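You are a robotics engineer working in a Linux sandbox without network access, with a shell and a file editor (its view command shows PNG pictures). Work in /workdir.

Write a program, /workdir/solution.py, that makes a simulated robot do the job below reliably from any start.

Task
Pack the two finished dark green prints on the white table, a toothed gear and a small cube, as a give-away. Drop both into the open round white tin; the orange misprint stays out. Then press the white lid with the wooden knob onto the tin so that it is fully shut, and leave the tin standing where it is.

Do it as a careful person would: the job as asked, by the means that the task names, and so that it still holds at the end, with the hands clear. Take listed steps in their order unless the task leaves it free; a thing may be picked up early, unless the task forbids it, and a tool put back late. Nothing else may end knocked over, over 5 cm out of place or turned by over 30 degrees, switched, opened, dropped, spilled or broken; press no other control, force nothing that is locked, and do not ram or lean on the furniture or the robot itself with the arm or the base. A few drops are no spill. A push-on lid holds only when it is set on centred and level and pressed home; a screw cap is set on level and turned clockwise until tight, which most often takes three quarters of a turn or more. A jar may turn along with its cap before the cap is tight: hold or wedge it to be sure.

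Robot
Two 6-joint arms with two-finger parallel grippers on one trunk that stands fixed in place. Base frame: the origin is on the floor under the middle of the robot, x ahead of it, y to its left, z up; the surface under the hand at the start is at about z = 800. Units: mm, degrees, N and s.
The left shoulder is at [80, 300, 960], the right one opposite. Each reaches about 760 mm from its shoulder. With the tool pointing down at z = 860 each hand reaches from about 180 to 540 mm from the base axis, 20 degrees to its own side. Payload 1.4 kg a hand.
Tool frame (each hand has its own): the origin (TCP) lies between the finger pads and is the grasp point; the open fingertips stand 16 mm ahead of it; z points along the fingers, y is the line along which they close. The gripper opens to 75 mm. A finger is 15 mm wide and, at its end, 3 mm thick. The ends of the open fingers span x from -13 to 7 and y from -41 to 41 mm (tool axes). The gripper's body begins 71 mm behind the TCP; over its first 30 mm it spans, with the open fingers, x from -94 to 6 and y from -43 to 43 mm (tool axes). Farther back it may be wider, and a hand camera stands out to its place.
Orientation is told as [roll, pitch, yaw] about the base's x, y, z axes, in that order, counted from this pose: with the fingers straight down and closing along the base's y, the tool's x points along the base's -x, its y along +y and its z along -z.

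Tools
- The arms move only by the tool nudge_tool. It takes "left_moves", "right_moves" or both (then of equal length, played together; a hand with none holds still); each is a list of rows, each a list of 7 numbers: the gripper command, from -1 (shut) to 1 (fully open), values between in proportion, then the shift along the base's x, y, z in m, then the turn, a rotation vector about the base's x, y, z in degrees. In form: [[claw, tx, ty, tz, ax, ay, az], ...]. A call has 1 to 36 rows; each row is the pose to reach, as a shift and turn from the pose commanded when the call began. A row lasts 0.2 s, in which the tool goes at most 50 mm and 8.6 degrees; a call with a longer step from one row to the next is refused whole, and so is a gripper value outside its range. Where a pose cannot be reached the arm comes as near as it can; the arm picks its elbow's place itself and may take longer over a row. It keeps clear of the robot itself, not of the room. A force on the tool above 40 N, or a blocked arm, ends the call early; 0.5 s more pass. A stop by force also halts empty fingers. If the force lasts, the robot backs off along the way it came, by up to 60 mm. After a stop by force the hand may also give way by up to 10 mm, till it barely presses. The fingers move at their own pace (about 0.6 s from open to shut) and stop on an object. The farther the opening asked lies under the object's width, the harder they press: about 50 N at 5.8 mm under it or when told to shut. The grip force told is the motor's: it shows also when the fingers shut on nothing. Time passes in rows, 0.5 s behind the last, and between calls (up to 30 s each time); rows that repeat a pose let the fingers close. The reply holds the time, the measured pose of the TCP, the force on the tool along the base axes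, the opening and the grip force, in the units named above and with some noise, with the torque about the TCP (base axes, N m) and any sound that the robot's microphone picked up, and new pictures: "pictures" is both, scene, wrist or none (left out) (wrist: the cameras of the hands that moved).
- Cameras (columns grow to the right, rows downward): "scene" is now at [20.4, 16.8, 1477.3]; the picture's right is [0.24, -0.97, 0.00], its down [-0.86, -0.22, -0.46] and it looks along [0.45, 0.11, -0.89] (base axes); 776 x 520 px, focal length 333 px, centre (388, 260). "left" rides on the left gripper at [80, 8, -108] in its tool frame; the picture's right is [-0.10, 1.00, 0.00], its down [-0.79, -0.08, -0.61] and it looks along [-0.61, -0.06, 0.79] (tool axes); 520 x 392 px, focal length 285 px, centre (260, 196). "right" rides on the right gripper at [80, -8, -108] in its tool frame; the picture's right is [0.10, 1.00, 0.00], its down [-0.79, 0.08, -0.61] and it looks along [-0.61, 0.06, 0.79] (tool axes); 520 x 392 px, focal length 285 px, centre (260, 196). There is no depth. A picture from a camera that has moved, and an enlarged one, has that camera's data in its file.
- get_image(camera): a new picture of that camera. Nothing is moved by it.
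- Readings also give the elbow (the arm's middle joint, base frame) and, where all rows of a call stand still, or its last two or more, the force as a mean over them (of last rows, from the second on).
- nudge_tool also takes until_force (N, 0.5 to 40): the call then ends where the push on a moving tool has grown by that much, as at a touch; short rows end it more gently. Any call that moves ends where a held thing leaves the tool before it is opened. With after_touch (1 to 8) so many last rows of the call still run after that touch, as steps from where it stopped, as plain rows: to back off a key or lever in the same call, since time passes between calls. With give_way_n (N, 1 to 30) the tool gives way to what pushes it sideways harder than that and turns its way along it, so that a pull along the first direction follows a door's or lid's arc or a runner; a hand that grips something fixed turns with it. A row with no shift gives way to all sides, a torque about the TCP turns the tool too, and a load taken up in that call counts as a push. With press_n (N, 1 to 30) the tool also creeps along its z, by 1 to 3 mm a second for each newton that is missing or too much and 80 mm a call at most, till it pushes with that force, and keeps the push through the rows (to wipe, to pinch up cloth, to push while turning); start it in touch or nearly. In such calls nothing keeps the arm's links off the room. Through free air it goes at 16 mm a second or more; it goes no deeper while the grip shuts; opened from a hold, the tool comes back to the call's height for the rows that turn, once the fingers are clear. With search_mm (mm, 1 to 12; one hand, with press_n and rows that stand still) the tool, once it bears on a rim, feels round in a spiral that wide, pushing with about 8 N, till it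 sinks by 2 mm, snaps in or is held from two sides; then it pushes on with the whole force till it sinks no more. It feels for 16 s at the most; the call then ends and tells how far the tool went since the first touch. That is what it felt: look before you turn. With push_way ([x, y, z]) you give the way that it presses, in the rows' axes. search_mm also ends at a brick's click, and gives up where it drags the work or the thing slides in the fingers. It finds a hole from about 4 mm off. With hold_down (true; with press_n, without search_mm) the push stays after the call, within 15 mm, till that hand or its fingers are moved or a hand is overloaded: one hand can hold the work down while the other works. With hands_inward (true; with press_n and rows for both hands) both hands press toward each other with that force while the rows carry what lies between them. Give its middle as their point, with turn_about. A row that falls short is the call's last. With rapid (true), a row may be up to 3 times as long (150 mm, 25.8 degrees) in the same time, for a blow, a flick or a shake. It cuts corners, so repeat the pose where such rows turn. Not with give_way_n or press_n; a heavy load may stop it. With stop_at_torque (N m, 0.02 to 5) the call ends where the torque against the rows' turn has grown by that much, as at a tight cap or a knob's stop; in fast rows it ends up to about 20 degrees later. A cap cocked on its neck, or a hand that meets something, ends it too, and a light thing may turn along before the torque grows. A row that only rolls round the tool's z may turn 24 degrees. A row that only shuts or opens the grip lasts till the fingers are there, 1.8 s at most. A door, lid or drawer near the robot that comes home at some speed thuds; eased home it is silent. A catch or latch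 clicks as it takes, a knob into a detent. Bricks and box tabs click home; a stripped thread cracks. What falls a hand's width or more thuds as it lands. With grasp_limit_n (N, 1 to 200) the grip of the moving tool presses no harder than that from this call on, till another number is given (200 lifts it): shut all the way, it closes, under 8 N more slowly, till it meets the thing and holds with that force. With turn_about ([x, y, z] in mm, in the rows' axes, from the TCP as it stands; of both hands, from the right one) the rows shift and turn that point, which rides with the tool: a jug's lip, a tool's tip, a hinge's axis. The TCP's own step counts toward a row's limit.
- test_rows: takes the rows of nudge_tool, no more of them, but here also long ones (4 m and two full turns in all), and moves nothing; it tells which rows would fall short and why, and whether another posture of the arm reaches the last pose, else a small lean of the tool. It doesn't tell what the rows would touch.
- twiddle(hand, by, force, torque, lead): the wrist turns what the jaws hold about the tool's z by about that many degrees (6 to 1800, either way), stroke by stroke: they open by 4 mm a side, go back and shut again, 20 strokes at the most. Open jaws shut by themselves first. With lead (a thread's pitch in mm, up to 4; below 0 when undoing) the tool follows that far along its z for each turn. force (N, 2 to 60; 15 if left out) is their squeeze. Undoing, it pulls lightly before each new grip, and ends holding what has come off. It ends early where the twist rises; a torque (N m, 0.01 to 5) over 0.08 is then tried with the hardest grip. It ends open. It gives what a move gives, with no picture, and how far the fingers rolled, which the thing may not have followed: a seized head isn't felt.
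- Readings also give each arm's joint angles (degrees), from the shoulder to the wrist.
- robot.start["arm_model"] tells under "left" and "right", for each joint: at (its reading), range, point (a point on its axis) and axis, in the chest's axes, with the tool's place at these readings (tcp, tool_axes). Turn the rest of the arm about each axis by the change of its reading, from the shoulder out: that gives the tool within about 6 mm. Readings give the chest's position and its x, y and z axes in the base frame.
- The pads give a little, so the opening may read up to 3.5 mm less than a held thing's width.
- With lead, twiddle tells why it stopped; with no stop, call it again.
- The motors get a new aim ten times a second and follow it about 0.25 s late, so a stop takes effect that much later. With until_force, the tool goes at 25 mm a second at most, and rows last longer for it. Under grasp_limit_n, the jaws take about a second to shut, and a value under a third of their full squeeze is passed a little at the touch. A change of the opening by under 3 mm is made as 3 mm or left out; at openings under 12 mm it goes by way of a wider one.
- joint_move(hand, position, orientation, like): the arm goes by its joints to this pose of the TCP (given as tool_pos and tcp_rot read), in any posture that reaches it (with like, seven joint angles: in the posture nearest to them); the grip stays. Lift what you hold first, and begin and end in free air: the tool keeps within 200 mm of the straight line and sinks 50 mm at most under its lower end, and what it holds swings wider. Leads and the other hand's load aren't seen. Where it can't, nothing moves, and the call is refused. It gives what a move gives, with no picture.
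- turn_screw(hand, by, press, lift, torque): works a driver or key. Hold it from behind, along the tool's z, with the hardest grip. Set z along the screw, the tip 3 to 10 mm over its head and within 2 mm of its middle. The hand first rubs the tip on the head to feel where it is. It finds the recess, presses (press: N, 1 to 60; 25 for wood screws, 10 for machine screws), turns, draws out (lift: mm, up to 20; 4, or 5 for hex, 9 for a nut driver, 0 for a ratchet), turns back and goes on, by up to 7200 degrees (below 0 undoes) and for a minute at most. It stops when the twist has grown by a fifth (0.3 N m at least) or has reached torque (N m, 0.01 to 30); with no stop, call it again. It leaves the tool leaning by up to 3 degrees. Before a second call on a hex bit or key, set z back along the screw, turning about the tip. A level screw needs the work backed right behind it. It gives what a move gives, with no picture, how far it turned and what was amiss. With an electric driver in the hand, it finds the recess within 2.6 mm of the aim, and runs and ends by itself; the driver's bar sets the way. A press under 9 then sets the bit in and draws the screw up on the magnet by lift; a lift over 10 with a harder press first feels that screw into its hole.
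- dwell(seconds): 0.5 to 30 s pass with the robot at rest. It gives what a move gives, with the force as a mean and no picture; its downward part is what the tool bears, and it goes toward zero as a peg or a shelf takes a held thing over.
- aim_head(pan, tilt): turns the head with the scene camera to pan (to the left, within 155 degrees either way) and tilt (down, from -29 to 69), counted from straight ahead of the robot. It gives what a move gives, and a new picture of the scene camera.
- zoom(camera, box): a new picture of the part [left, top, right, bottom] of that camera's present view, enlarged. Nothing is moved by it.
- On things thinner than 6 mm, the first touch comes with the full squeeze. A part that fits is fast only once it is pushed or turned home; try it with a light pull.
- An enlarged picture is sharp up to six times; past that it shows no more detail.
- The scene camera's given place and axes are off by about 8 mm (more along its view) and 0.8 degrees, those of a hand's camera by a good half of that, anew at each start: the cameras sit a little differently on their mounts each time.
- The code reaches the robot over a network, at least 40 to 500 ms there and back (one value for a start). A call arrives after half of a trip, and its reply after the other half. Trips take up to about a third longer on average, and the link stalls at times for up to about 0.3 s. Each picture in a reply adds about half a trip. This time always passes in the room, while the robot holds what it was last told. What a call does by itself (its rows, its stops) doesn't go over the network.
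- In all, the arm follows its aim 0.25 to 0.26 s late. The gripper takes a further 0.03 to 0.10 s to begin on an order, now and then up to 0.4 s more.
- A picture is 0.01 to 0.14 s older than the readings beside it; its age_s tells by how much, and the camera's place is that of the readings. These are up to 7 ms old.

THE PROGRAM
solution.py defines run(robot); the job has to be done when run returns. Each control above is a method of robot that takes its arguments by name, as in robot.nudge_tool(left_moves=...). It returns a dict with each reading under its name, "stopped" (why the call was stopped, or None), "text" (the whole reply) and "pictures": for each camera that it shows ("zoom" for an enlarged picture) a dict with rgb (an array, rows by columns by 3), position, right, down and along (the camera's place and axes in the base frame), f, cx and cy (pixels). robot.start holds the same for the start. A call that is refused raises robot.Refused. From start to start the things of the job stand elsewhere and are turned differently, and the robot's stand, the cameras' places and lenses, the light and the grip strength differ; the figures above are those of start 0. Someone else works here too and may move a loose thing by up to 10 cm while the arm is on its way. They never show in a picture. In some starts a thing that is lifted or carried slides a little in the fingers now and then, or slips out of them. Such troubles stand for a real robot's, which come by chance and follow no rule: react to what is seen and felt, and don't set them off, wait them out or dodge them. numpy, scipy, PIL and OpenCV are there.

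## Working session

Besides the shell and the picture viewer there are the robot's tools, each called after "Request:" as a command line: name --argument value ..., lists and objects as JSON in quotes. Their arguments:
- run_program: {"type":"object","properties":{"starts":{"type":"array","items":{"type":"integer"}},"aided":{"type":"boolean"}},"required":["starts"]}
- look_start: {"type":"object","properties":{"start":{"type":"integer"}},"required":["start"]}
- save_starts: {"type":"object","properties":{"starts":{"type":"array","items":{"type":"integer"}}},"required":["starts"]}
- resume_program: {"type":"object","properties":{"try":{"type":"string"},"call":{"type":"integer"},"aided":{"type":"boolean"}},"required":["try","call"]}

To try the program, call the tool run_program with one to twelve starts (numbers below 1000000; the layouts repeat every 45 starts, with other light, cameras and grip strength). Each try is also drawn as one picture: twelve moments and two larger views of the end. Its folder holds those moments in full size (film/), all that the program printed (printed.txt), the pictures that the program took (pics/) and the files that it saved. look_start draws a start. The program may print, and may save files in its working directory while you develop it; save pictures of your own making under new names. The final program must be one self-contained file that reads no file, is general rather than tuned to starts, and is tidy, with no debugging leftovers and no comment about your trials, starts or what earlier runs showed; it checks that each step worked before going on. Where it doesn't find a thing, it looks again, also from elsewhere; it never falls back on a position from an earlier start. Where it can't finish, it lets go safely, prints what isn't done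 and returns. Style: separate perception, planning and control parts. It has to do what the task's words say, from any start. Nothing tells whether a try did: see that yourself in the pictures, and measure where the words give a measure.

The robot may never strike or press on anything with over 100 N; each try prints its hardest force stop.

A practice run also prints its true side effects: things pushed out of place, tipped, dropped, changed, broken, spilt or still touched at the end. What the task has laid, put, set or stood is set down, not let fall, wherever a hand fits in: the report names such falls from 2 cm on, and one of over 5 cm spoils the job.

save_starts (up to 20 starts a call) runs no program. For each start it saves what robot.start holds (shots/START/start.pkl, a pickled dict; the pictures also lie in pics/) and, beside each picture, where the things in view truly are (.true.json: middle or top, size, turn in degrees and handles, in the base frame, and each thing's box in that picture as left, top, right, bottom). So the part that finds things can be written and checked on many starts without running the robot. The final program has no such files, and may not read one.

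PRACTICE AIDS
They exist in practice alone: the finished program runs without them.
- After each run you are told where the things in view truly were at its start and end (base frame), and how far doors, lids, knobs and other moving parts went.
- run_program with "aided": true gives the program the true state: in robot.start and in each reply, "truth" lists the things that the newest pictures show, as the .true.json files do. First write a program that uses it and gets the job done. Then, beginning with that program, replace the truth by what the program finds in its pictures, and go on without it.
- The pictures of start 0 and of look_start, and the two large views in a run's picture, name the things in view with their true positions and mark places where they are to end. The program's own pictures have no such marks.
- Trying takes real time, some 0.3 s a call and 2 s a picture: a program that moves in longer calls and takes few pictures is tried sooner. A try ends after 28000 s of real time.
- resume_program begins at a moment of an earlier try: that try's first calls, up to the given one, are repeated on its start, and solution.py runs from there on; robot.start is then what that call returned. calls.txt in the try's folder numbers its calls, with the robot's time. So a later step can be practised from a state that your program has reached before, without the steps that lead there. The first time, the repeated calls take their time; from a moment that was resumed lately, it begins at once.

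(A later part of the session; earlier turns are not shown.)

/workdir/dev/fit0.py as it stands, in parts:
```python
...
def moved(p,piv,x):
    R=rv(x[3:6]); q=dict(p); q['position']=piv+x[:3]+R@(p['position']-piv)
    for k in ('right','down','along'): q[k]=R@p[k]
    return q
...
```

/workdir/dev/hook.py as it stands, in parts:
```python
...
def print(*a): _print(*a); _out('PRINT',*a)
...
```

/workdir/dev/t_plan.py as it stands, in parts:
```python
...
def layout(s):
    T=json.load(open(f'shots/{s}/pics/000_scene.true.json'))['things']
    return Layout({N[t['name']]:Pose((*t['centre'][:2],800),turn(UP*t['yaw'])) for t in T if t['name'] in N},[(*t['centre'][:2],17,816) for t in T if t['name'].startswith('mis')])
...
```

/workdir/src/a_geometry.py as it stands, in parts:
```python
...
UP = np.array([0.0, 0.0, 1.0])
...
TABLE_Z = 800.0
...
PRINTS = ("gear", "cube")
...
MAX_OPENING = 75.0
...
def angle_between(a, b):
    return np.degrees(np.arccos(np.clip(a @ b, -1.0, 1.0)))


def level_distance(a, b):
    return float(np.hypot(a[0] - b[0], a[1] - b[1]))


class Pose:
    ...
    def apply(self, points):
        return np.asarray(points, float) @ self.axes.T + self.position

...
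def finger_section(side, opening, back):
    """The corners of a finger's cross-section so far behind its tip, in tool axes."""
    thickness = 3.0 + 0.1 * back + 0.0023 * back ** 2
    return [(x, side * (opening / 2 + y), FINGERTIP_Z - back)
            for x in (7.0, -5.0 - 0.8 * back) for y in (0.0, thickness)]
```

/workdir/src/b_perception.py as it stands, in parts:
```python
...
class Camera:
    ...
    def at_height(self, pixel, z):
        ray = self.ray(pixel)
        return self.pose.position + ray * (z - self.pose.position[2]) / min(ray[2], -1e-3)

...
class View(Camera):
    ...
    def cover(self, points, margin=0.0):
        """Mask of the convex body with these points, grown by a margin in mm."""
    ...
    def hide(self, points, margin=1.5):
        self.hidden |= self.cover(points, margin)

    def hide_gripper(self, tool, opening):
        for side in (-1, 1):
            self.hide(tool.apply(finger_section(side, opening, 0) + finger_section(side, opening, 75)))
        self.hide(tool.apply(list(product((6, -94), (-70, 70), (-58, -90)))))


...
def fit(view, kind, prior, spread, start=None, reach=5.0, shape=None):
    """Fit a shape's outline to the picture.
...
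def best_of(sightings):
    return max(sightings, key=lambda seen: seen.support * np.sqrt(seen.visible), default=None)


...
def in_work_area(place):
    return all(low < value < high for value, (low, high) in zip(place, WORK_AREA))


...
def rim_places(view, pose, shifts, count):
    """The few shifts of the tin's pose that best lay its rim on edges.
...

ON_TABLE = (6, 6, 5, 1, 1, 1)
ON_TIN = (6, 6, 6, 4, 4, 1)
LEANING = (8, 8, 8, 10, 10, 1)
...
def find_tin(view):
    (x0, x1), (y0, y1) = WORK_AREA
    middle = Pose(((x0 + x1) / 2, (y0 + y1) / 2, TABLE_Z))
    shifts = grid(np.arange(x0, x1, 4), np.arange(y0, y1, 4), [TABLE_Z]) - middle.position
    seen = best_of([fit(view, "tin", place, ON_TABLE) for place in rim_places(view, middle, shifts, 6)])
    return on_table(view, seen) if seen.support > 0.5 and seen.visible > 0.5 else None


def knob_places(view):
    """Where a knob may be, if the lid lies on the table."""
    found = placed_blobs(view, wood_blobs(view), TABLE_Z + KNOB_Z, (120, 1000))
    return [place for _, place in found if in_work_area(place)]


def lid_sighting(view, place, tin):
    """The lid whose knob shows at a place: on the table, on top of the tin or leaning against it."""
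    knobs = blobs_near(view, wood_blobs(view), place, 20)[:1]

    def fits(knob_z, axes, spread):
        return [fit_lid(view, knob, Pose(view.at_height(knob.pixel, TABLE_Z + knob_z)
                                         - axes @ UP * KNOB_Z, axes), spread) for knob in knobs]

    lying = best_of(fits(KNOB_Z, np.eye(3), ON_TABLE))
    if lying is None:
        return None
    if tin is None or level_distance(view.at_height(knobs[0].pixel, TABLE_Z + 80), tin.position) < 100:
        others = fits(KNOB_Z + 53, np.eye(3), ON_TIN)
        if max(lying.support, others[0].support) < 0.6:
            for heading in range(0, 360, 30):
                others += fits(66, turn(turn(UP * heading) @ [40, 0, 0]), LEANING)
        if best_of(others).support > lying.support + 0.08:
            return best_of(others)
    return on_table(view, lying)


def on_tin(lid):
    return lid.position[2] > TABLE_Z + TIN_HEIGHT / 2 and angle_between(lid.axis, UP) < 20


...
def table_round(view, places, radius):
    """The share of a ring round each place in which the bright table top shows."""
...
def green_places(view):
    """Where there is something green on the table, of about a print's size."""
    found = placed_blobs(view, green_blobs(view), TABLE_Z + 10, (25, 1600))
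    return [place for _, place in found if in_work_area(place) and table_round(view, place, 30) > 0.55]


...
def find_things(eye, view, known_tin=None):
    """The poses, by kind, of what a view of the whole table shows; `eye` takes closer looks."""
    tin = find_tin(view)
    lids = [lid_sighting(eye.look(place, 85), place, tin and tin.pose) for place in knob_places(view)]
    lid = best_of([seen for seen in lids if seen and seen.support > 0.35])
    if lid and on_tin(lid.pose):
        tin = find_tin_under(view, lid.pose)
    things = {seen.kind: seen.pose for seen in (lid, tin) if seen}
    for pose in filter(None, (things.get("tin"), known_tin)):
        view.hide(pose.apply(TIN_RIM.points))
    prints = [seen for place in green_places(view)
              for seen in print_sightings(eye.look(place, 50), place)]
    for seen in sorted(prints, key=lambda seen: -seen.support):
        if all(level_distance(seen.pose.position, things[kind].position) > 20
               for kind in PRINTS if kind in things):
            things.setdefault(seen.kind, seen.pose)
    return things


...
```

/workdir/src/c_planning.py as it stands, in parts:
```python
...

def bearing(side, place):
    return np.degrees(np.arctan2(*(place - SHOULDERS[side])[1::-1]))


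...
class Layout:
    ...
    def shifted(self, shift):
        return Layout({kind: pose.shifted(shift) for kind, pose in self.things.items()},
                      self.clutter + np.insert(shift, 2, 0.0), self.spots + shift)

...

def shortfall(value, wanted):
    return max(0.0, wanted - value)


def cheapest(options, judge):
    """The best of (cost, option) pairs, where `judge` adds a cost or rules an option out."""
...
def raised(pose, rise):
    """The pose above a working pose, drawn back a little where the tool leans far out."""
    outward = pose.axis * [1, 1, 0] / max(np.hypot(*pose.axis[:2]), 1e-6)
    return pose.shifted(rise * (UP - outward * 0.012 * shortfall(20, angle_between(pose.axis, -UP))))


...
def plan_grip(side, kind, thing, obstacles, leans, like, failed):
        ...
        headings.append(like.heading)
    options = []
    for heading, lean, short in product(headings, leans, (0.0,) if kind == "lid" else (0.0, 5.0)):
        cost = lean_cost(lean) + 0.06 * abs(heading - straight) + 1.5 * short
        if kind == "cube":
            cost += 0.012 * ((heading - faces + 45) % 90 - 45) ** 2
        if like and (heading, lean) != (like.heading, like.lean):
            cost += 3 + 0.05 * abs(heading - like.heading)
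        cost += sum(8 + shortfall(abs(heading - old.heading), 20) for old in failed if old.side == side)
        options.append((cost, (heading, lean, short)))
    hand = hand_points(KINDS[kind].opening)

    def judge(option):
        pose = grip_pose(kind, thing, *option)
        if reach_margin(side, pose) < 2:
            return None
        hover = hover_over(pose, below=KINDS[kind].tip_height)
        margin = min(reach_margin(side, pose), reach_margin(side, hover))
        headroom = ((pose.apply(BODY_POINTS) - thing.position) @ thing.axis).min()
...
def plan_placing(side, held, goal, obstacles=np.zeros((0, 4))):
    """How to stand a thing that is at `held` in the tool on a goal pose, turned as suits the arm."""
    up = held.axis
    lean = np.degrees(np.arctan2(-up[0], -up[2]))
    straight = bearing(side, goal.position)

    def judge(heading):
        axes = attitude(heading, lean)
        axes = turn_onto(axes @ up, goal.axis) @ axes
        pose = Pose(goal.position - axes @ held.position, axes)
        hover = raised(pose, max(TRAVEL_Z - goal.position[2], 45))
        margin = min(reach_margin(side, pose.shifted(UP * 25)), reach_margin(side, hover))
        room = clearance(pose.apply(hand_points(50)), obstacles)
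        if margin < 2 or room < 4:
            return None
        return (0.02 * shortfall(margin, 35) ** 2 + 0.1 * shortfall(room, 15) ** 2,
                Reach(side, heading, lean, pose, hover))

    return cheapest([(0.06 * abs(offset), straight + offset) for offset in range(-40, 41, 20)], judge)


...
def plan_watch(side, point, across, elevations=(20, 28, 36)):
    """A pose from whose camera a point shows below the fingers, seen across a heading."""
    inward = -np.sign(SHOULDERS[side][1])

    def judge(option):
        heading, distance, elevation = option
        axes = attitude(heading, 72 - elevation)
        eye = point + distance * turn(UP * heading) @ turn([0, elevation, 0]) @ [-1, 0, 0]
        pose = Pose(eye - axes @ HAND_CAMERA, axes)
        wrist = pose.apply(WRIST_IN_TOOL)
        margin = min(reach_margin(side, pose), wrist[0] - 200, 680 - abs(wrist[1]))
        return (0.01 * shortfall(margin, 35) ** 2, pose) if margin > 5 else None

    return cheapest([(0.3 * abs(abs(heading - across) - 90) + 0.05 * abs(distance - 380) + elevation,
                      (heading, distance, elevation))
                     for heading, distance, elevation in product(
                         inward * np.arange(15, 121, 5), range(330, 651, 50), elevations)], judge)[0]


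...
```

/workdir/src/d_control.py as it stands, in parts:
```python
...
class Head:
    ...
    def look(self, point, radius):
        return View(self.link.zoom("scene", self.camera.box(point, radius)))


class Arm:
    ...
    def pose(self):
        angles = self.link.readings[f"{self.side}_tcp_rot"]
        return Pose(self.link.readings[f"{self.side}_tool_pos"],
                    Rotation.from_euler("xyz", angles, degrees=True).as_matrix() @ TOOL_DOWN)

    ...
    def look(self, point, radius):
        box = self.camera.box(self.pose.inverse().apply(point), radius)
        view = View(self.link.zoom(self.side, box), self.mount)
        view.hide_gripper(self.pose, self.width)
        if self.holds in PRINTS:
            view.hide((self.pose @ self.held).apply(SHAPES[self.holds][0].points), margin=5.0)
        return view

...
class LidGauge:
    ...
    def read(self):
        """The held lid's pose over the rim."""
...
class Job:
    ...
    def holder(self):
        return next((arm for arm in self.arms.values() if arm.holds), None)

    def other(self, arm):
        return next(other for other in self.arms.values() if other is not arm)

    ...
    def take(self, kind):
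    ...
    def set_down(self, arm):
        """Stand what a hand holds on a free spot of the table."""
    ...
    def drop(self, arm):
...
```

```bash
cd /workdir; cat src/d_control.py
```

```text
# =============================================================================
# Control
# =============================================================================

JOINT_PLAY = np.array([0.13, 0.6, 0.38, 0.25, 0.2, 0.24])     # degrees that friction holds back
JOINT_STIFFNESS = np.array([1400.0, 1400.0, 1400.0, 175.0, 175.0, 175.0])     # N mm a degree
MOST_LAG = 9.0                                                # more counts as a blocked arm
RUN_UP = np.array([0.8, -1.8, 0.0, 0.0, 1.2, 1.2])            # for joints that a descent hardly turns
FAST, SLOW, CREEP = 170.0, 60.0, 20.0                         # mm a second

# Standard deviations of a thing's pose: from afar, over it, and once that hand has seen it.
WIDEST = np.array([40, 40, 14, 4, 4, 30])
WIDE = np.array([24, 24, 24, 3, 3, 1])
ROUGH = np.array([20, 20, 9, 3, 3, 30])
CLOSE = np.array([4, 4, 4, 2, 2, 10])
BESIDE = np.array([7, 7, 9, 3, 3, 1])
ROUGH_LID = np.array([22, 22, 12, 5, 5, 1])
CLOSE_LID = np.array([4, 4, 4, 4, 4, 1])
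STANDING = np.array([2.5, 2.5, 1.5, 0.5, 0.5, 1])

TABLE_MIDDLE = np.array([490.0, 20.0, TABLE_Z])
MOST_ROUNDS = 14


class Trouble(Exception):
    """A step did not work out. The job goes on from a new look at the table."""


class Link:
    """The robot with its latest readings."""

    def __init__(self, robot):
        self.robot = robot
        self.readings = dict(robot.start)
        self.snapped = False            # the lid was heard to snap on, and not to pop off since

    def call(self, control, **arguments):
        try:
            reply = getattr(self.robot, control)(**arguments)
        except self.robot.Refused as refusal:
            raise Trouble(f"{control} was refused: {refusal}") from refusal
        self.readings.update(reply)
        heard = " ".join(line for line in reply["text"].splitlines() if line.startswith("heard"))
        if "snap" in heard or "pop" in heard:
            self.snapped = heard.rfind("snap") > heard.rfind("pop")
        return reply

    def zoom(self, camera, box):
        return self.call("zoom", camera=camera, box=box)["pictures"]["zoom"]


class Head:
    """The head with the scene camera."""

    def __init__(self, link):
        self.link = link
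        self.camera = self.aim = None

    def turn_to(self, pan, tilt):
        if (pan, tilt) != self.aim:
            reply = self.link.call("aim_head", pan=pan, tilt=tilt)
            self.camera, self.aim = Camera(reply["pictures"]["scene"]), (pan, tilt)

    def look(self, point, radius):
        return View(self.link.zoom("scene", self.camera.box(point, radius)))


class Arm:
    """An arm with its gripper and camera.

    The joints are soft and stick, so each trails its command by a lag. Moves
    take up that lag where a joint reverses, and pushes are made by adding to it.
    """

    def __init__(self, link, side):
        self.link, self.side = link, side
        self.lag = np.zeros(6)
        self.opening = MAX_OPENING
        self.holds = None               # the kind of thing in the fingers
        self.held = None                # and its pose in the tool frame
        self.camera = Camera(link.readings["pictures"][side])
        self.camera.pose = self.pose.inverse() @ self.camera.pose
        self.mount, self.mount_support = Pose(), 0.4

    @property
    def pose(self):
        angles = self.link.readings[f"{self.side}_tcp_rot"]
        return Pose(self.link.readings[f"{self.side}_tool_pos"],
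                    Rotation.from_euler("xyz", angles, degrees=True).as_matrix() @ TOOL_DOWN)

    @property
    def joints(self):
        return inverse_kinematics(self.side, self.pose)[0]

    @property
    def width(self):
        return self.link.readings[f"{self.side}_gripper_width"]

    def joint_path(self, start, goal, speed):
        return np.array([inverse_kinematics(self.side, pose)[0]
                         for pose in path(self.side, start, goal, speed)])

    def play(self, commands):
        """Run through joint commands, a row each. Raises Trouble at a stop or a lost load."""
        start = forward_kinematics(self.side, self.joints + self.lag)
        steps = [start.step_to(forward_kinematics(self.side, joints)) for joints in commands]
        rows = [[2 * self.opening / MAX_OPENING - 1, *(step[:3] / 1000).tolist(), *step[3:].tolist()]
                for step in steps + steps[-1:]]
        stopped = self.link.call("nudge_tool", **{f"{self.side}_moves": rows})["stopped"]
        self.lag = np.zeros(6) if stopped else commands[-1] - self.joints
        if self.holds and self.width < KINDS[self.holds].widths[0]:
            lost, self.holds = self.holds, None
            raise Trouble(f"the {lost} is not in the fingers")
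        if stopped:
            raise Trouble(f"the {self.side} arm was stopped: {stopped}")

    def move(self, goal, speed=FAST):
        first = joints = self.joints
        lag, commands = self.lag, []
        for ahead in self.joint_path(self.pose, goal, speed):
            lag = np.clip(lag + 3 * (ahead - joints),
                          np.minimum(lag, -JOINT_PLAY), np.maximum(lag, JOINT_PLAY))
            commands.append(ahead + lag)
            joints = ahead
        self.play(commands)
        travelled = np.minimum(np.abs(self.joints - first) / 10, 0.6)
        self.lag += travelled * (np.clip(lag, -JOINT_PLAY, JOINT_PLAY) - self.lag)

    def settle(self, goal, tolerance, speed=SLOW):
        """Move, and make up for what is missing; returns the distance that is left."""
        for _ in range(3):
            self.move(goal, speed)
            miss = self.pose.step_to(goal)
            if np.linalg.norm(miss[:3]) < tolerance and np.linalg.norm(miss[3:]) < tolerance:
                break
        return np.linalg.norm(miss[:3])

    def come_down(self, goal):
        """Reach a pose by the same run-up every time, so that friction acts alike every time."""
        top = goal.shifted(UP * 20)
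        up, down = self.joint_path(self.pose, top, SLOW), self.joint_path(top, goal, CREEP)
        aside = np.concatenate([np.linspace(0, 1, len(up)) ** 2,
                                np.maximum(np.linspace(1, -0.7, len(down)), 0)])
        self.play(np.vstack([up, down]) + self.lag + np.outer(aside, RUN_UP))

    def sink(self, depth):
        """Go on straight down; returns by how much the hand was held back."""
        goal = self.pose.shifted(-UP * depth)
        self.play(self.joint_path(self.pose, goal, CREEP) + self.lag)
        return self.pose.position[2] - goal.position[2]

    def bear(self, pose, force):
        """Push straight down at a pose with about this force; False if that is too much."""
        joints = inverse_kinematics(self.side, pose)[0]
        heights = np.array([forward_kinematics(self.side, joints + change).position[2]
                            for change in np.vstack([np.zeros(6), 0.01 * np.eye(6)])])
        give = force * np.degrees(heights[0] - heights[1:]) / 0.01 / JOINT_STIFFNESS
        command = joints + give + np.clip(4 * give, -JOINT_PLAY, JOINT_PLAY)
        if np.abs(command - self.joints).max() > MOST_LAG:
            return False
        start = self.joints + self.lag
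        self.play(np.linspace(start, command, 4 + int(np.abs(command - start).max()))[1:])
        return True

    def open_to(self, opening):
        self.opening, self.holds = min(opening, MAX_OPENING), None
        self.play([self.joints + self.lag] * 3)

    def shut_on(self, kind, thing):
        self.opening, self.holds, self.held = 0.0, kind, self.pose.inverse() @ thing
        self.play([self.joints + self.lag] * 4)
        if self.width > KINDS[kind].widths[1]:
            self.open_to(self.width + 12)
            raise Trouble(f"the fingers shut on something other than the {kind}")

    def rise(self):
        """Go up to where the way is free."""
        below = KINDS[self.holds].tip_height if self.holds else 0.0
        self.move(hover_over(self.pose, below), SLOW)

    def park(self):
        if self.pose.position[2] < 940:
            self.rise()
        if np.linalg.norm(self.pose.step_to(parking_pose(self.side))) > 15:
            self.move(parking_pose(self.side))

    @property
    def calibrated(self):
        return self.mount_support > 0.57

    def calibrate(self):
        """Find how the camera truly sits, from the image of the open fingers."""
        for attempt in range(3):
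            if self.calibrated:
                break
            if attempt:
                self.move(raised(self.pose, 20), SLOW)      # for another background
            picture = self.link.zoom(self.side, self.camera.box(UP * 5, 50))
            mount, support = camera_mount(picture, self.pose, self.width)
            if support > self.mount_support:
                self.mount, self.mount_support = mount, support

    def look(self, point, radius):
        box = self.camera.box(self.pose.inverse().apply(point), radius)
        view = View(self.link.zoom(self.side, box), self.mount)
        view.hide_gripper(self.pose, self.width)
        if self.holds in PRINTS:
            view.hide((self.pose @ self.held).apply(SHAPES[self.holds][0].points), margin=5.0)
        return view

    def seek(self, kind, prior, spread):
        """The pose of a thing in the hand's view, with a second and wider look; None if it is gone."""
        middle = prior.apply(UP * KINDS[kind].height / 2)
        for width in (spread, np.maximum(spread, WIDEST)):
            view = self.look(middle, 1.3 * KINDS[kind].radius + 3 * width[0] + 10)
            seen = sight(view, kind, prior, width)
            if seen:
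                return seen
        return None


class Lookout:
    """A hand's camera far from the work, put right by where the tin shows in it."""

    def __init__(self, arm, tin):
        self.arm = arm
        seen = tin and arm.seek("tin", tin, WIDE)
        self.correction = tin.unspun() @ seen.pose.unspun().inverse() if seen else Pose()

    def look(self, point, radius):
        view = self.arm.look(self.correction.inverse().apply(point), radius)
        view.pose = self.correction @ view.pose
        return view


def found(seen, kind):
    if seen is None or seen.support < LEAST_SUPPORT[kind]:
        raise Trouble(f"the {kind} is not where it was")
    return seen.pose


class LidGauge:
    """Measures how the lid lies over the rim: from the side, and from the hand that holds it."""

    def __init__(self, holder, watcher, tin):
        self.holder, self.watcher = holder, watcher
        self.tin_from_above, self.spread = Pose(tin.position), ROUGH_LID
        self.depth_error = np.zeros(3)      # of the side view, as last told by the view from above
        self.tin_from_side = found(watcher.seek("tin", self.tin_from_above, WIDE), "tin")

    def from_side(self, expected):
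        """The lid's pose over the rim, and the line of sight."""
        lid = rim_of(self.tin_from_side) @ expected
        view = self.watcher.look((lid.position + self.tin_from_side.apply(UP * 30)) / 2,
                                 62 + 3 * self.spread[0] + abs(expected.position[2]) / 2)
        lid = found(fit_lid_body(view, lid, self.spread), "lid")
        view.hide(lid.apply(LID_BODY.points), margin=1.0)
        self.tin_from_side = found(fit(view, "tin", self.tin_from_side, STANDING, reach=8.0), "tin")
        return rim_of(self.tin_from_side).inverse() @ lid, view.ray(view.project(lid.position))

    def read(self):
        """The held lid's pose over the rim."""
        lid = self.holder.pose @ self.holder.held
        view = self.holder.look(lid.position - UP * 15, 85)
        lid = found(fit(view, "lid", lid, CLOSE_LID, reach=9.0), "lid")
        self.holder.held = self.holder.pose.inverse() @ lid
        over, side_line = self.from_side(rim_of(self.tin_from_above).inverse() @ lid)
        view.hide(lid.apply(LID_BODY.points))
        tin = fit(view, "tin", tin_below(lid, over), STANDING)
        if tin.support > 0.55 and tin.visible > 0.1:
            above = rim_of(tin.pose).inverse() @ lid
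            self.depth_error = over.position - triangulate(
                over.position, side_line, above.position, view.ray(view.project(lid.position)))
        over = over.shifted(-self.depth_error)
        self.tin_from_above, self.spread = tin_below(lid, over), CLOSE_LID
        return over

    def sits_home(self):
        """Whether the lid, once let go, lies level and all the way down."""
        lid, line = self.from_side(Pose(-UP * LID_OVERLAP))
        depth = lid.position[:2] @ line[:2] / (line[:2] @ line[:2])
        proud = lid.position[2] - depth * line[2] + LID_OVERLAP
        return proud < 2.5 and angle_between(lid.axis, UP) < 3


class Job:
    """Packs the prints and shuts the tin, with a new look at the table before every step."""

    def __init__(self, robot):
        self.link = Link(robot)
        self.head = Head(self.link)
        self.arms = {side: Arm(self.link, side) for side in SHOULDERS}
        self.layout = None
        self.packed = set()
        self.shut = False
        self.tried = {kind: [] for kind in KINDS}       # the grips that have been set out for
        self.doubted = set()
        self.last_taken = None
        self.tries_with_grip = 0

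    def holder(self):
        return next((arm for arm in self.arms.values() if arm.holds), None)

    def other(self, arm):
        return next(other for other in self.arms.values() if other is not arm)

    def step(self):
        """Look at the table and do the next thing."""
        self.survey()
        if self.link.snapped and not self.holder() and on_tin(self.layout.things["lid"]):
            self.shut = True
            return None
        if self.holder() and self.tries_with_grip >= 2:
            return self.set_down(self.holder())
        kind = next((kind for kind in PRINTS if kind not in self.packed), "lid")
        arm = self.holder() or self.take(kind)
        self.tries_with_grip += 1
        if arm.holds == "lid":
            self.cover(arm)
        else:
            self.drop(arm)

    def park(self):
        for arm in sorted(self.arms.values(), key=lambda arm: -arm.pose.position[2]):
            arm.park()

    # --- Looking ------------------------------------------------------------------

    def missing(self):
        accounted = {*self.layout.things, *self.packed, *(arm.holds for arm in self.arms.values())}
        return [kind for kind in KINDS if kind not in accounted]

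    def viewpoints(self):
        """Bring one eye after another to bear on the table: the head, then each free hand."""
        for pan, tilt in ((25, 50), (-25, 60)):
            self.head.turn_to(pan, tilt)
            yield self.head
        for arm in self.arms.values():
            tin = self.layout.things.get("tin")
            post = plan_watch(arm.side, (tin.position if tin else TABLE_MIDDLE) + UP * 40, 0, (36,))
            if post and not arm.holds:
                arm.opening = MAX_OPENING
                arm.move(post)
                yield Lookout(arm, tin)
                arm.park()

    def survey(self):
        """Map the table, and search it from elsewhere for whatever is not accounted for."""
        self.park()
        self.head.turn_to(0, 55)
        view = self.head.look(TABLE_MIDDLE, 350)
        self.layout = Layout(find_things(self.head, view), find_clutter(view), bare_spots(view))
        self.packed -= set(self.layout.things)
        if self.missing():
            self.search()
        if not self.missing():
            return
        kind, tin = self.missing()[0], self.layout.things.get("tin")
        if (self.missing() != [self.last_taken] or kind not in PRINTS
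                or not green_inside(self.head.look(tin.position, 100), tin)):
            raise Trouble(f"the {kind} is not to be seen")
        print(f"The {kind} slipped and is nowhere on the table: it counts as fallen into the tin.")
        self.packed.add(kind)

    def search(self):
        things = self.layout.things
        for eye in self.viewpoints():
            more = find_things(eye, eye.look(TABLE_MIDDLE, 350), things.get("tin"))
            things.update({kind: more[kind] for kind in self.missing() if kind in more})
            if not self.missing():
                break
        self.park()

    def locate(self, arm, kind, spread):
        """Find a thing with a hand's camera, and move the whole layout along with it."""
        prior = self.layout.things[kind]
        pose = found(arm.seek(kind, prior, spread), kind)
        self.layout = self.layout.shifted(pose.position - prior.position)
        self.layout.things[kind] = pose
        return pose

    def confirm_tin_beside(self, arm, kind):
        """Before a hand comes down near the tin, see that neither it nor the thing has been moved."""
        tin = self.layout.things["tin"]
        if kind in self.doubted or not 50 < level_distance(tin.position, arm.pose.position) < 220:
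            return
        seen = fit(arm.look(tin.apply(UP * 30), 90), "tin", tin, BESIDE, reach=14.0)
        if seen.visible > 0.4 and seen.support < 0.45:
            self.doubted.add(kind)
            raise Trouble(f"the tin does not stand beside the {kind} as it did")

    # --- Taking and setting down ------------------------------------------------------

    def take(self, kind):
        failed = list(self.tried[kind])
        grip = plan_taking(kind, self.layout, failed)
        if grip is None:
            raise Trouble(f"no grip on the {kind} is within reach")
        self.tried[kind].append(grip)
        arm = self.arms[grip.side]
        arm.opening = KINDS[kind].opening if arm.calibrated else MAX_OPENING
        arm.move(grip.hover)
        arm.calibrate()
        arm.opening = KINDS[kind].opening
        for spread in (ROUGH, CLOSE, CLOSE, CLOSE):
            thing = self.locate(arm, kind, spread)
            if spread is ROUGH:
                self.confirm_tin_beside(arm, kind)
            last, grip = grip, plan_grip_for_tin(kind, self.layout, failed, like=grip)
            if grip is None:
                raise Trouble(f"no grip on the {kind} is within reach")
            if spread is CLOSE and np.linalg.norm(last.pose.step_to(grip.pose)) < 5:
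                break
            if spread is ROUGH or (grip.heading, grip.lean) != (last.heading, last.lean):
                arm.move(grip.hover)
            way = grip.hover.position - grip.pose.position
            above = KINDS[kind].height - KINDS[kind].tip_height + 8
            arm.settle(grip.pose.shifted(way * above / way[2]), 3.0)
            if not in_sight(arm.pose, thing.apply(UP * 10), self.layout.obstacles(but=kind)):
                break
        arm.settle(grip.pose, 2.0)
        arm.shut_on(kind, thing)
        self.last_taken, self.tries_with_grip = kind, 0
        del self.layout.things[kind]
        arm.move(grip.hover, SLOW)
        return arm

    def set_down(self, arm):
        """Stand what a hand holds on a free spot of the table."""
        reach = plan_setting_down(arm.side, arm.holds, arm.held, self.layout)
        if reach is None:
            raise Trouble(f"there is no room to set the {arm.holds} down")
        arm.move(reach.hover)
        arm.move(reach.pose.shifted(UP * 15), SLOW)
        held_back = 0.0
        while held_back < 5 and arm.pose.position[2] > reach.pose.position[2] - 25:
            held_back += arm.sink(6)
        arm.bear(arm.pose, 0)
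        arm.open_to(KINDS[arm.holds].opening)
        arm.move(reach.hover, SLOW)

    # --- Dropping a print into the tin ------------------------------------------------

    def drop(self, arm):
        kind, freeing = arm.holds, arm.width + 9
        filled = sum(KINDS[inside].height for inside in self.packed)
        deepest = TIN_HEIGHT - filled - KINDS[kind].tip_height - 9
        reach = None
        for spread in (None, ROUGH, CLOSE):
            if reach:
                arm.move(reach.hover)
                self.locate(arm, "tin", spread)
            tin = self.layout.things["tin"]
            reach = plan_drop(arm.side, tin, freeing, deepest, self.layout.obstacles(but="tin"))[0]
            if reach is None:
                return self.set_down(arm)
        goal = levelled(arm.pose, reach.pose, tin.axis)
        hover = goal.shifted(reach.hover.position - reach.pose.position)
        arm.settle(hover, 3.0)
        if arm.settle(goal, 4.0) > 10:
            raise Trouble("the hand does not get down into the tin")
        arm.open_to(freeing)
        self.packed.add(kind)
        arm.move(hover, SLOW)

    # --- Shutting the tin -------------------------------------------------------------

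    def cover(self, arm):
        tin = self.layout.things["tin"]
        rim = Pose(tin.position + UP * TIN_HEIGHT)
        reach = plan_placing(arm.side, arm.held, rim)[0]
        if reach is None:
            return self.set_down(arm)
        watcher = self.other(arm)
        post = plan_watch(watcher.side, rim.position, reach.heading)
        if post is None:
            raise Trouble("the other hand finds no place from which to watch the lid")
        self.link.snapped = False
        arm.move(reach.hover)
        watcher.move(post)
        gauge = LidGauge(arm, watcher, tin)
        for _ in range(4):
            gap = self.centre_lid(arm, gauge)
            if (arm.sink(gap + 7) < 3.5 and arm.sink(LID_OVERLAP - 7) < 5) or self.link.snapped:
                break
            arm.move(arm.pose.shifted(UP * 20), SLOW)
        else:
            raise Trouble("the lid does not go over the rim")
        try:
            self.press_lid(arm)
        finally:
            arm.open_to(arm.width + 11)
        arm.rise()
        self.shut = self.link.snapped and gauge.sits_home()
        if not self.shut:
            raise Trouble("the lid is not fully shut")

    def centre_lid(self, arm, gauge):
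        """Bring the lid level and centred close over the rim; returns the gap that is left."""
        lid = gauge.read()
        for attempt in range(8):
            foot = (arm.pose @ arm.held).position
            gap = 12.0 if lid.position[2] > 25 or angle_between(lid.axis, UP) > 3 else 6.0
            trust = 0.7 if np.hypot(*lid.position[:2]) < 3.5 else 1.0     # small offsets are part noise
            target = foot + UP * gap - lid.position * [trust, trust, 1]
            goal = Pose(target, turn_onto(lid.axis, UP)) @ arm.pose.shifted(-foot)
            if reach_margin(arm.side, goal) < 0:
                raise Trouble("the lid cannot be held level over the tin")
            if attempt == 0:
                arm.move(goal.shifted(UP * 4), SLOW)
            for _ in range(2):
                arm.come_down(goal)
                if level_distance(arm.pose.position, goal.position) < 0.6:
                    break
            lid = gauge.read()
            if (np.hypot(*lid.position[:2]) < 0.6 + 0.1 * attempt and lid.position[2] < 13
                    and angle_between(lid.axis, UP) < 1 + 0.15 * attempt):
                break
        return lid.position[2]

    def press_lid(self, arm):
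        """Press harder and harder until the lid snaps home, then ease off without pulling."""
        seat = arm.pose
        for force in range(2, 31):
            if self.link.snapped or not arm.bear(seat, force):
                break
        arm.bear(arm.pose, 0.7)

    # --- The end ----------------------------------------------------------------------

    def finish(self):
        """Let go of what is still held, take the hands clear and tell what is not done."""
        try:
            if self.holder():
                self.set_down(self.holder())
            self.park()
        except Trouble as trouble:
            print(f"While letting go: {trouble}.")
        undone = [f"the {kind} is not in the tin" for kind in PRINTS if kind not in self.packed]
        undone += [] if self.shut else ["the tin is not shut"]
        print(f"Not done: {', '.join(undone)}." if undone else "Both prints are packed and the tin is shut.")


def levelled(tool, goal, upright):
    """Where the tool must go for a goal seen by its camera, to which `upright` looks upright."""
    way = turn_onto(upright, UP) @ (goal.position - tool.position)
    return Pose(tool.position + way, goal.axes)


def run(robot):
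    job = Job(robot)
    for _ in range(MOST_ROUNDS):
        try:
            job.step()
        except (Trouble, ValueError, cv2.error) as trouble:      # the latter two: a degenerate fit
            print(f"Trying again: {trouble}.")
        if job.shut:
            break
    job.finish()
```

```bash
cd /workdir; cat dev/hook.py dev/faults.py dev/mkfaults.py; cat dev/faults_table.py
```

```text
# ---- dev hook ----
import pickle as _pk, traceback as _tb, sys as _sys
np.set_printoptions(suppress=True, precision=1, linewidth=200)
_LOG=[]; _NAMES={'gear':'printed gear','cube':'test block','tin':'gift tin','lid':'lid'}; _TR={}; _ST={}
def _out(*a):
    with open('out.txt','a') as f: f.write(' '.join(map(str,a))+'\n')
def _pack(r):
    r=dict(r); r['pictures']={k:{**p,'rgb':cv2.imencode('.png',p['rgb'])[1]} for k,p in r.get('pictures',{}).items()}; return r
def _true(kind):
    t=_TR.get(_NAMES[kind])
    return None if t is None else np.array([*t['centre'][:2],t['foot_top_z'][0]])
_call=Link.call
def _logged(self,control,**a):
    _ST['link']=self
    r=_call(self,control,**a)
    for t in r.get('truth',[]):
        o=_TR.get(t['name']); hold=[a.holds for a in _ST['job'].arms.values()] if 'job' in _ST else []
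        if o and np.linalg.norm(np.array(o['centre'])-t['centre'])>6 and t['name'] not in [_NAMES.get(h) for h in hold]: _out('  MOVED',t['name'],o['centre'],t['centre'],'tilt',t.get('tilt'))
        _TR[t['name']]=t
    fr=_sys._getframe(1); names=[]
    while fr and len(names)<6: names.append(fr.f_code.co_name); fr=fr.f_back
    _LOG.append(dict(type='call',control=control,args=a,reply=_pack({**{k:v for k,v in self.readings.items() if k!='pictures'},'pictures':r.get('pictures',{})}),stack=names,truth=dict(_TR)))
    _ST['n']=_ST.get('n',0)+1
    heard=[l for l in r['text'].splitlines() if l.startswith('heard')]
    if heard or r.get('stopped'): _out('  !! call',_ST['n'],heard,r.get('stopped'))
    return r
Link.call=_logged
_move=Arm.move
def _m(self,goal,speed=FAST):
    p0=self.pose; l0=self.lag.copy(); j0=self.joints
    try: _move(self,goal,speed)
    finally:
        _LOG.append(dict(type='move',side=self.side,j0=j0,l0=l0,goal=inverse_kinematics(self.side,goal)[0],j1=self.joints))
        _out('  #%d'%_ST['n'],_sys._getframe(1).f_code.co_name,self.side,'d %.0f'%np.linalg.norm(goal.position-p0.position),'at',self.pose.position,'miss',self.pose.step_to(goal),'F',self.link.readings[self.side+'_contact_force'],'w',self.width)
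Arm.move=_m
_sight=sight
def sight(view,kind,prior,spread):
    s=_sight(view,kind,prior,spread); t=_true(kind)
    _LOG.append(dict(type='sight',kind=kind,prior=(prior.position,prior.axes),spread=spread,cam=(view.pose.position,view.pose.axes),hidden=cv2.imencode('.png',view.hidden)[1],seen=s and (s.pose.position,s.pose.axes,s.support,s.visible)))
    _out('#%d sight'%_ST['n'],kind,'NONE' if s is None else 'sup %.2f vis %.2f pos %s step %s tilt %s'%(s.support,s.visible,s.pose.position,prior.step_to(s.pose),turn_vector(turn_onto(UP,s.pose.axis))[:2]),'' if t is None or s is None else 'err %s'%(s.pose.position-t))
    return s
def _wrap(cls,name,after):
    f=getattr(cls,name)
    def g(self,*a,**k):
        r=f(self,*a,**k); after(self,r,*a); return r
    setattr(cls,name,g)
_wrap(Job,'__init__',lambda s,r,*a:_ST.update(job=s))
_wrap(Job,'survey',lambda s,r,*a:_out('#%d survey'%_ST['n'],{k:(p.position[:2],None if _true(k) is None else p.position[:2]-_true(k)[:2]) for k,p in s.layout.things.items()},len(s.layout.clutter)))
_wrap(Arm,'calibrate',lambda s,r:_out('#%d mount'%_ST['n'],s.side,Pose().step_to(s.mount),round(s.mount_support,2)))
_wrap(Arm,'shut_on',lambda s,r,k,t:_out('#%d shut'%_ST['n'],k,s.width,'true',_true(k)))
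_wrap(Arm,'bear',lambda s,r,p,f:_out('  #%d bear'%_ST['n'],f,r,'miss',s.pose.step_to(p),'F',s.link.readings[s.side+'_contact_force'],'lid',_true('lid'),_TR.get('lid',{}).get('tilt'),'tin',_true('tin')))
def _rel():
    if _true('lid') is None or _true('tin') is None: return ''
    return 'true %s tilt %s'%(np.array(_TR['lid']['centre'])-_TR['gift tin']['centre']-UP*52,_TR['lid']['tilt'])
_f=lambda p:'%s t%s'%(np.array2string(p.position,precision=2),turn_vector(turn_onto(UP,p.axis))[:2])
_wrap(LidGauge,'from_side',lambda s,r,e:_out('   side ',_f(r[0])))
_wrap(LidGauge,'read',lambda s,r:(_LOG.append(dict(type='gauge',pose=(r.position,r.axes),truth=dict(_TR))),_out('#%d GAUGE'%_ST['n'],_f(r),_rel())))
_wrap(Arm,'come_down',lambda s,r,g:_out('  #%d come_down'%_ST['n'],'miss',s.pose.step_to(g),'elbow %.0f'%s.joints[2]))
_wrap(LidGauge,'sits_home',lambda s,r:_out('HOME',r,_rel()))
_sink=Arm.sink
def _sk(s,d):
    p=s.pose; r=_sink(s,d); _out('  #%d sink %.1f'%(_ST['n'],d),'moved',p.step_to(s.pose),_rel(),'tin',_true('tin')); return r
Arm.sink=_sk
def _logfit(name,view,prior,spread,s):
    _LOG.append(dict(type='sight',kind=name,prior=(prior.position,prior.axes),spread=spread,cam=(view.pose.position,view.pose.axes),hidden=cv2.imencode('.png',view.hidden)[1],seen=(s.pose.position,s.pose.axes,s.support,s.visible),f=view.f))
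    _out('     fit',name,'%.2f %.2f'%(s.support,s.visible),prior.step_to(s.pose))
_fit=fit
def fit(view,kind,prior,spread,start=None,reach=5.0,shape=None):
    s=_fit(view,kind,prior,spread,start,reach,shape); fn=_sys._getframe(1).f_code.co_name
    if fn in('from_side','read','confirm_tin_beside'): _logfit(kind+{'from_side':'_side','read':'_above','confirm_tin_beside':'_beside'}[fn],view,prior,spread,s)
    return s
_flb=fit_lid_body
def fit_lid_body(view,prior,spread):
    s=_flb(view,prior,spread); _logfit('lid_side',view,prior,spread,s); return s
_tri=triangulate
def triangulate(side,sl,above,al):
    _LOG.append(dict(type='tri',args=(side.copy(),sl,above,al))); _out('   above',np.array2string(above,precision=2)); return _tri(side,sl,above,al)
_ls=lid_sighting
def lid_sighting(view,place,tin):
    s=_ls(view,place,tin); _LOG.append(dict(type='lidlook',place=place,tin=tin and tin.position)); _out('   lidlook',place,s and (round(s.support,2),s.pose.position,round(angle_between(s.pose.axis,UP)))); return s
_pt=plan_taking
def plan_taking(kind,layout,failed):
    g=_pt(kind,layout,failed); _out('PLAN',kind,g and (g.side,round(g.heading),g.lean),'true',_true(kind)); return g
_print=print
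def print(*a): _print(*a); _out('PRINT',*a)
_run=run
def run(robot):
    _LOG.append(dict(type='start',reply=_pack(robot.start)))
    for t in robot.start.get('truth',[]): _TR[t['name']]=t
    try: _run(robot)
    except Exception: _out(_tb.format_exc()); _print(_tb.format_exc()[-300:])
    finally: _pk.dump(_LOG,open('log.pkl','wb'))

# ---- dev fault injection (aided runs only) ----
_F={'todo':[]}
def _due(name):
    for f in _F['todo']:
        if f[0]==name: return f
def _done(f): _F['todo'].remove(f); _out('FAULT',f)
_call2=Link.call
def _fc(self,control,**a):
    if control=='nudge_tool' and 'job' in _ST and _ST['job'].holder():
        arm=_ST['job'].holder(); f=_due('slip'); key=arm.side+'_moves'
        fr=_sys._getframe(1); names=[]
        while fr: names.append(fr.f_code.co_name); fr=fr.f_back
        if f and f[1]==arm.holds and key in a and f[2] in names:
            _done(f); rows=[list(r) for r in a[key]]; k=int(f[3]*(len(rows)-1))
            rows=rows[:k]+[[0.15,*rows[k][1:]]]*2+rows[k:]
            a[key]=rows[:36]
    return _call2(self,control,**a)
Link.call=_fc
_survey=Job.survey
def _fs(self):
    _survey(self); f=_due('moved')
    if f and len(self.packed)>=f[3] and f[1] in self.layout.things:
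        _done(f); self.layout.things[f[1]]=self.layout.things[f[1]].shifted(np.array([*f[2],0.]))
Job.survey=_fs
_ft=find_things
def find_things(eye,view,known_tin=None):
    r=_ft(eye,view,known_tin); f=_due('blind')
    if not isinstance(eye,Head): _out('LOOKOUT',eye.arm.side,{k:(p.position,None if _true(k) is None else p.position-_true(k)) for k,p in r.items()})
    if f:
        if isinstance(eye,Head): r.pop(f[1],None)
        elif f[1] in r: _done(f)
    return r
_home=LidGauge.sits_home
def _fh(self):
    r=_home(self); f=_due('nothome')
    if f: _done(f); return False
    return r
LidGauge.sits_home=_fh
for _n in ('drop','cover'):
    def _mk(fn):
        def g(self,arm):
            f=_due('setdown')
            if f and f[1]==arm.holds: _done(f); return self.set_down(arm)
            return fn(self,arm)
        return g
    setattr(Job,_n,_mk(getattr(Job,_n)))
_run2=run
def run(robot):
    c=next(t['centre'][:2] for t in robot.start['truth'] if t['name']=='gift tin')
    _F['todo']=list(_FAULTS.get(tuple(c),[])); _out('FAULTS',_F['todo']); _run2(robot)
import json,sys
plan=eval(sys.argv[1])
tab={}
for s,f in plan.items():
    T=json.load(open(f'shots/{s}/pics/000_scene.true.json'))['things']
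    tab[tuple(next(t['centre'][:2] for t in T if t['name']=='gift tin'))]=f
open('dev/faults_table.py','w').write('\n_FAULTS=%r\n'%tab)

_FAULTS={(422.0, -84.0): [('slip', 'cube', 'drop', 1.0)], (473.0, -17.0): [('setdown', 'gear'), ('setdown', 'lid')], (372.0, 52.0): [('slip', 'gear', 'drop', 1.0)], (387.0, 59.0): [('slip', 'lid', 'cover', 1.0)], (364.0, 76.0): [('slip', 'lid', 'cover', 0.7)], (356.0, -132.0): [('setdown', 'cube'), ('slip', 'gear', 'take', 0.9)], (538.0, 27.0): [('slip', 'lid', 'take', 0.8), ('moved', 'cube', (-30, 30), 1)], (430.0, 106.0): [('slip', 'cube', 'drop', 0.75)], (528.0, 59.0): [('slip', 'gear', 'drop', 0.8)], (447.0, -152.0): [('setdown', 'lid'), ('moved', 'gear', (0, 45), 0)], (314.0, -192.0): [('slip', 'lid', 'sink', 0.1)], (423.0, -51.0): [('slip', 'gear', 'drop', 0.5), ('slip', 'cube', 'drop', 0.5)]}
```

```bash
cd /workdir; cp -r src /tmp/src_ctx4; awk 'length>100{print FILENAME":"FNR": "length}' src/*; python3 -m pyflakes --version; python3 -m pycodestyle --version; python3 - <<'E'
import re,ast
s=''.join(open(f'src/{n}.py').read()+'\n' for n in ('a_geometry','b_perception','c_planning','d_control'))
t=ast.parse(s)
names=set()
for n in ast.walk(t):
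    if isinstance(n,(ast.FunctionDef,ast.ClassDef)): names.add(n.name)
    if isinstance(n,ast.Name) and isinstance(n.ctx,ast.Store): names.add(n.id)
    if isinstance(n,ast.Attribute) and isinstance(n.ctx,ast.Store): names.add(n.attr)
    if isinstance(n,ast.arg): names.add(n.arg)
for n in sorted(names):
    if len(re.findall(r'\b'+n+r'\b',s))<2: print('unused',n)
E
```

```text
src/b_perception.py:108: 103
src/b_perception.py:440: 104
src/b_perception.py:451: 101
src/b_perception.py:461: 103
src/b_perception.py:493: 103
src/b_perception.py:521: 102
src/c_planning.py:173: 101
src/c_planning.py:206: 104
src/c_planning.py:264: 101
src/c_planning.py:281: 102
src/c_planning.py:349: 101
src/c_planning.py:352: 101
src/d_control.py:10: 102
src/d_control.py:109: 101
src/d_control.py:214: 103
src/d_control.py:385: 102
src/d_control.py:506: 104
src/d_control.py:543: 109
unused __matmul__
python3.13: No module named pyflakes
python3.13: No module named pycodestyle
```

```bash
cd /workdir; python3 - <<'E'
def sub(path, pairs):
    s=open(path).read()
    for a,b in pairs:
        assert s.count(a)==1,(path,a,s.count(a))
        s=s.replace(a,b)
    open(path,'w').write(s)

sub('src/b_perception.py',[
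("""            self.hide(tool.apply(finger_section(side, opening, 0) + finger_section(side, opening, 75)))
""","""            self.hide(tool.apply(finger_section(side, opening, 0)
                                 + finger_section(side, opening, 75)))
"""),
("""    seen = best_of([fit(view, "tin", place, ON_TABLE) for place in rim_places(view, middle, shifts, 6)])
""","""    seen = best_of([fit(view, "tin", place, ON_TABLE)
                    for place in rim_places(view, middle, shifts, 6)])
"""),
('''    """The lid whose knob shows at a place: on the table, on top of the tin or leaning against it."""
''','''    """The lid whose knob shows at a place: on the table, on the tin or leaning against it."""
'''),
("""    if tin is None or level_distance(view.at_height(knobs[0].pixel, TABLE_Z + 80), tin.position) < 100:
""","""    lifted = view.at_height(knobs[0].pixel, TABLE_Z + 80)
    if tin is None or level_distance(lifted, tin.position) < 100:
"""),
("""    return [place for _, place in found if in_work_area(place) and table_round(view, place, 30) > 0.55]
""","""    return [place for _, place in found
            if in_work_area(place) and table_round(view, place, 30) > 0.55]
"""),
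("""    lids = [lid_sighting(eye.look(place, 85), place, tin and tin.pose) for place in knob_places(view)]
""","""    lids = [lid_sighting(eye.look(place, 85), place, tin and tin.pose)
            for place in knob_places(view)]
"""),
("""ON_TABLE = (6, 6, 5, 1, 1, 1)
""","""# Standard deviations of a pose: three shifts and three turns.
ON_TABLE = (6, 6, 5, 1, 1, 1)
"""),
])

sub('src/c_planning.py',[
("""    return pose.shifted(rise * (UP - outward * 0.012 * shortfall(20, angle_between(pose.axis, -UP))))
""","""    lean = angle_between(pose.axis, -UP)
    return pose.shifted(rise * (UP - outward * 0.012 * shortfall(20, lean)))
"""),
("""        cost += sum(8 + shortfall(abs(heading - old.heading), 20) for old in failed if old.side == side)
""","""        cost += sum(8 + shortfall(abs(heading - old.heading), 20)
                    for old in failed if old.side == side)
"""),
('''    """How to stand a thing that is at `held` in the tool on a goal pose, turned as suits the arm."""
''','''    """How to stand a thing, at `held` in the tool, on a goal pose, turned as suits the arm."""
'''),
("""    return cheapest([(0.06 * abs(offset), straight + offset) for offset in range(-40, 41, 20)], judge)
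""","""    options = [(0.06 * abs(offset), straight + offset) for offset in range(-40, 41, 20)]
    return cheapest(options, judge)
"""),
("""    return cheapest([(0.3 * abs(abs(heading - across) - 90) + 0.05 * abs(distance - 380) + elevation,
                      (heading, distance, elevation))
                     for heading, distance, elevation in product(
                         inward * np.arange(15, 121, 5), range(330, 651, 50), elevations)], judge)[0]
""","""    options = [(0.3 * abs(abs(heading - across) - 90) + 0.05 * abs(distance - 380) + elevation,
                (heading, distance, elevation))
               for heading in inward * np.arange(15, 121, 5)
               for distance in range(330, 651, 50) for elevation in elevations]
    return cheapest(options, judge)[0]
"""),
('''def shortfall(value, wanted):
    return max(0.0, wanted - value)
''','''def shortfall(value, wanted):
    """By how much a value lies under the wanted one."""
    return max(0.0, wanted - value)
'''),
('''def bearing(side, place):
''','''def bearing(side, place):
    """The heading from an arm's shoulder to a place."""
'''),
])

sub('src/d_control.py',[
("""JOINT_PLAY = np.array([0.13, 0.6, 0.38, 0.25, 0.2, 0.24])     # degrees that friction holds back
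JOINT_STIFFNESS = np.array([1400.0, 1400.0, 1400.0, 175.0, 175.0, 175.0])     # N mm a degree
MOST_LAG = 9.0                                                # more counts as a blocked arm
RUN_UP = np.array([0.8, -1.8, 0.0, 0.0, 1.2, 1.2])            # for joints that a descent hardly turns
FAST, SLOW, CREEP = 170.0, 60.0, 20.0                         # mm a second

# Standard deviations of a thing's pose: from afar, over it, and once that hand has seen it.
WIDEST = np.array([40, 40, 14, 4, 4, 30])
WIDE = np.array([24, 24, 24, 3, 3, 1])
ROUGH = np.array([20, 20, 9, 3, 3, 30])
CLOSE = np.array([4, 4, 4, 2, 2, 10])
BESIDE = np.array([7, 7, 9, 3, 3, 1])
ROUGH_LID = np.array([22, 22, 12, 5, 5, 1])
CLOSE_LID = np.array([4, 4, 4, 4, 4, 1])
STANDING = np.array([2.5, 2.5, 1.5, 0.5, 0.5, 1])
""","""JOINT_PLAY = np.array([0.13, 0.6, 0.38, 0.25, 0.2, 0.24])   # degrees that friction holds back
JOINT_STIFFNESS = np.array([1400.0, 1400.0, 1400.0, 175.0, 175.0, 175.0])   # N mm a degree
MOST_LAG = 9.0                                              # more counts as a blocked arm
RUN_UP = np.array([0.8, -1.8, 0.0, 0.0, 1.2, 1.2])          # for joints that a descent hardly turns
FAST, SLOW, CREEP = 170.0, 60.0, 20.0                       # mm a second

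# Standard deviations of a pose in a hand's view: three shifts and three turns.
ROUGH = np.array([20, 20, 9, 3, 3, 30])             # known only from the head camera
WIDE = np.array([24, 24, 24, 3, 3, 1])              # the same, for a hand far from the tin
WIDEST = np.array([40, 40, 14, 4, 4, 30])           # not found at the first look
CLOSE = np.array([4, 4, 4, 2, 2, 10])               # just seen by this hand
BESIDE = np.array([7, 7, 9, 3, 3, 1])               # its neighbour just seen by this hand
STANDING = np.array([2.5, 2.5, 1.5, 0.5, 0.5, 1])   # the tin, while the lid is put on
ROUGH_LID = np.array([22, 22, 12, 5, 5, 1])         # the held lid, before it is first measured
CLOSE_LID = np.array([4, 4, 4, 4, 4, 1])            # and after that
"""),
("""        rows = [[2 * self.opening / MAX_OPENING - 1, *(step[:3] / 1000).tolist(), *step[3:].tolist()]
                for step in steps + steps[-1:]]
""","""        claw = 2 * self.opening / MAX_OPENING - 1
        rows = [[claw, *(step[:3] / 1000).tolist(), *step[3:].tolist()]
                for step in steps + steps[-1:]]
"""),
('''        """The pose of a thing in the hand's view, with a second and wider look; None if it is gone."""
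''','''        """Sight a thing in the hand's view, if need be by a wider look; None if it is gone."""
'''),
('''        """Before a hand comes down near the tin, see that neither it nor the thing has been moved."""
''','''        """Before a hand comes down near the tin, see that the tin is where the plan has it."""
'''),
("""            trust = 0.7 if np.hypot(*lid.position[:2]) < 3.5 else 1.0     # small offsets are part noise
""","""            trust = 0.7 if np.hypot(*lid.position[:2]) < 3.5 else 1.0   # small ones are part noise
"""),
("""        print(f"Not done: {', '.join(undone)}." if undone else "Both prints are packed and the tin is shut.")
""","""        if undone:
            print(f"Not done: {', '.join(undone)}.")
        else:
            print("Both prints are packed and the tin is shut.")
"""),
("""        if self.link.snapped and not self.holder() and on_tin(self.layout.things["lid"]):
            self.shut = True
            return None
        if self.holder() and self.tries_with_grip >= 2:
            return self.set_down(self.holder())
        kind = next((kind for kind in PRINTS if kind not in self.packed), "lid")
        arm = self.holder() or self.take(kind)
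        self.tries_with_grip += 1
        if arm.holds == "lid":
            self.cover(arm)
        else:
            self.drop(arm)
""","""        arm = self.holder()
        if self.link.snapped and not arm and on_tin(self.layout.things["lid"]):
            self.shut = True
        elif arm and self.tries_with_grip >= 2:
            self.set_down(arm)
        else:
            kind = next((kind for kind in PRINTS if kind not in self.packed), "lid")
            arm = arm or self.take(kind)
            self.tries_with_grip += 1
            if arm.holds == "lid":
                self.cover(arm)
            else:
                self.drop(arm)
"""),
("""            if reach is None:
                return self.set_down(arm)
        goal = levelled""","""            if reach is None:
                self.set_down(arm)
                return
        goal = levelled"""),
("""        if reach is None:
            return self.set_down(arm)
        watcher = self.other(arm)""","""        if reach is None:
            self.set_down(arm)
            return
        watcher = self.other(arm)"""),
("""    def take(self, kind):
""","""    def take(self, kind):
        \"\"\"Pick a thing up, looking again on the way down; returns the arm that holds it.\"\"\"
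"""),
("""    def drop(self, arm):
""","""    def drop(self, arm):
        \"\"\"Lower a print into the tin and let go, or set it down if the tin is out of reach.\"\"\"
"""),
("""    def cover(self, arm):
""","""    def cover(self, arm):
        \"\"\"Set the lid on and press it home, or set it down if the tin is out of reach.\"\"\"
"""),
("""def found(seen, kind):
""","""def found(seen, kind):
    \"\"\"The pose of a sighting that has to be there.\"\"\"
"""),
])
E
head -c 80 src/d_control.py | od -c | head -3; tail -c 50 src/c_planning.py | od -c | tail -3;  tail -c 50 src/a_geometry.py | od -c | tail -3; head -c 20 src/b_perception.py | od -c | head; tail -c 30 src/b_perception.py | od -c; awk 'length>100{print FILENAME":"FNR": "length}' src/*
```

```text
0000000  \n  \n   #       =   =   =   =   =   =   =   =   =   =   =   =
0000020   =   =   =   =   =   =   =   =   =   =   =   =   =   =   =   =
*
0000040       s   h   a   r   e       i   n       s   h   a   r   e   s
0000060   ]  \n
0000062
0000040   .   0   ,       t   h   i   c   k   n   e   s   s   )   ]  \n
0000060  \n  \n
0000062
0000000   #       =   =   =   =   =   =   =   =   =   =   =   =   =   =
0000020   =   =   =   =
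0000024
0000000   t   e   r       i   f       i   n   _   w   o   r   k   _   a
0000020   r   e   a   (   t   h   i   n   g   )   ]  \n  \n  \n
0000036
```

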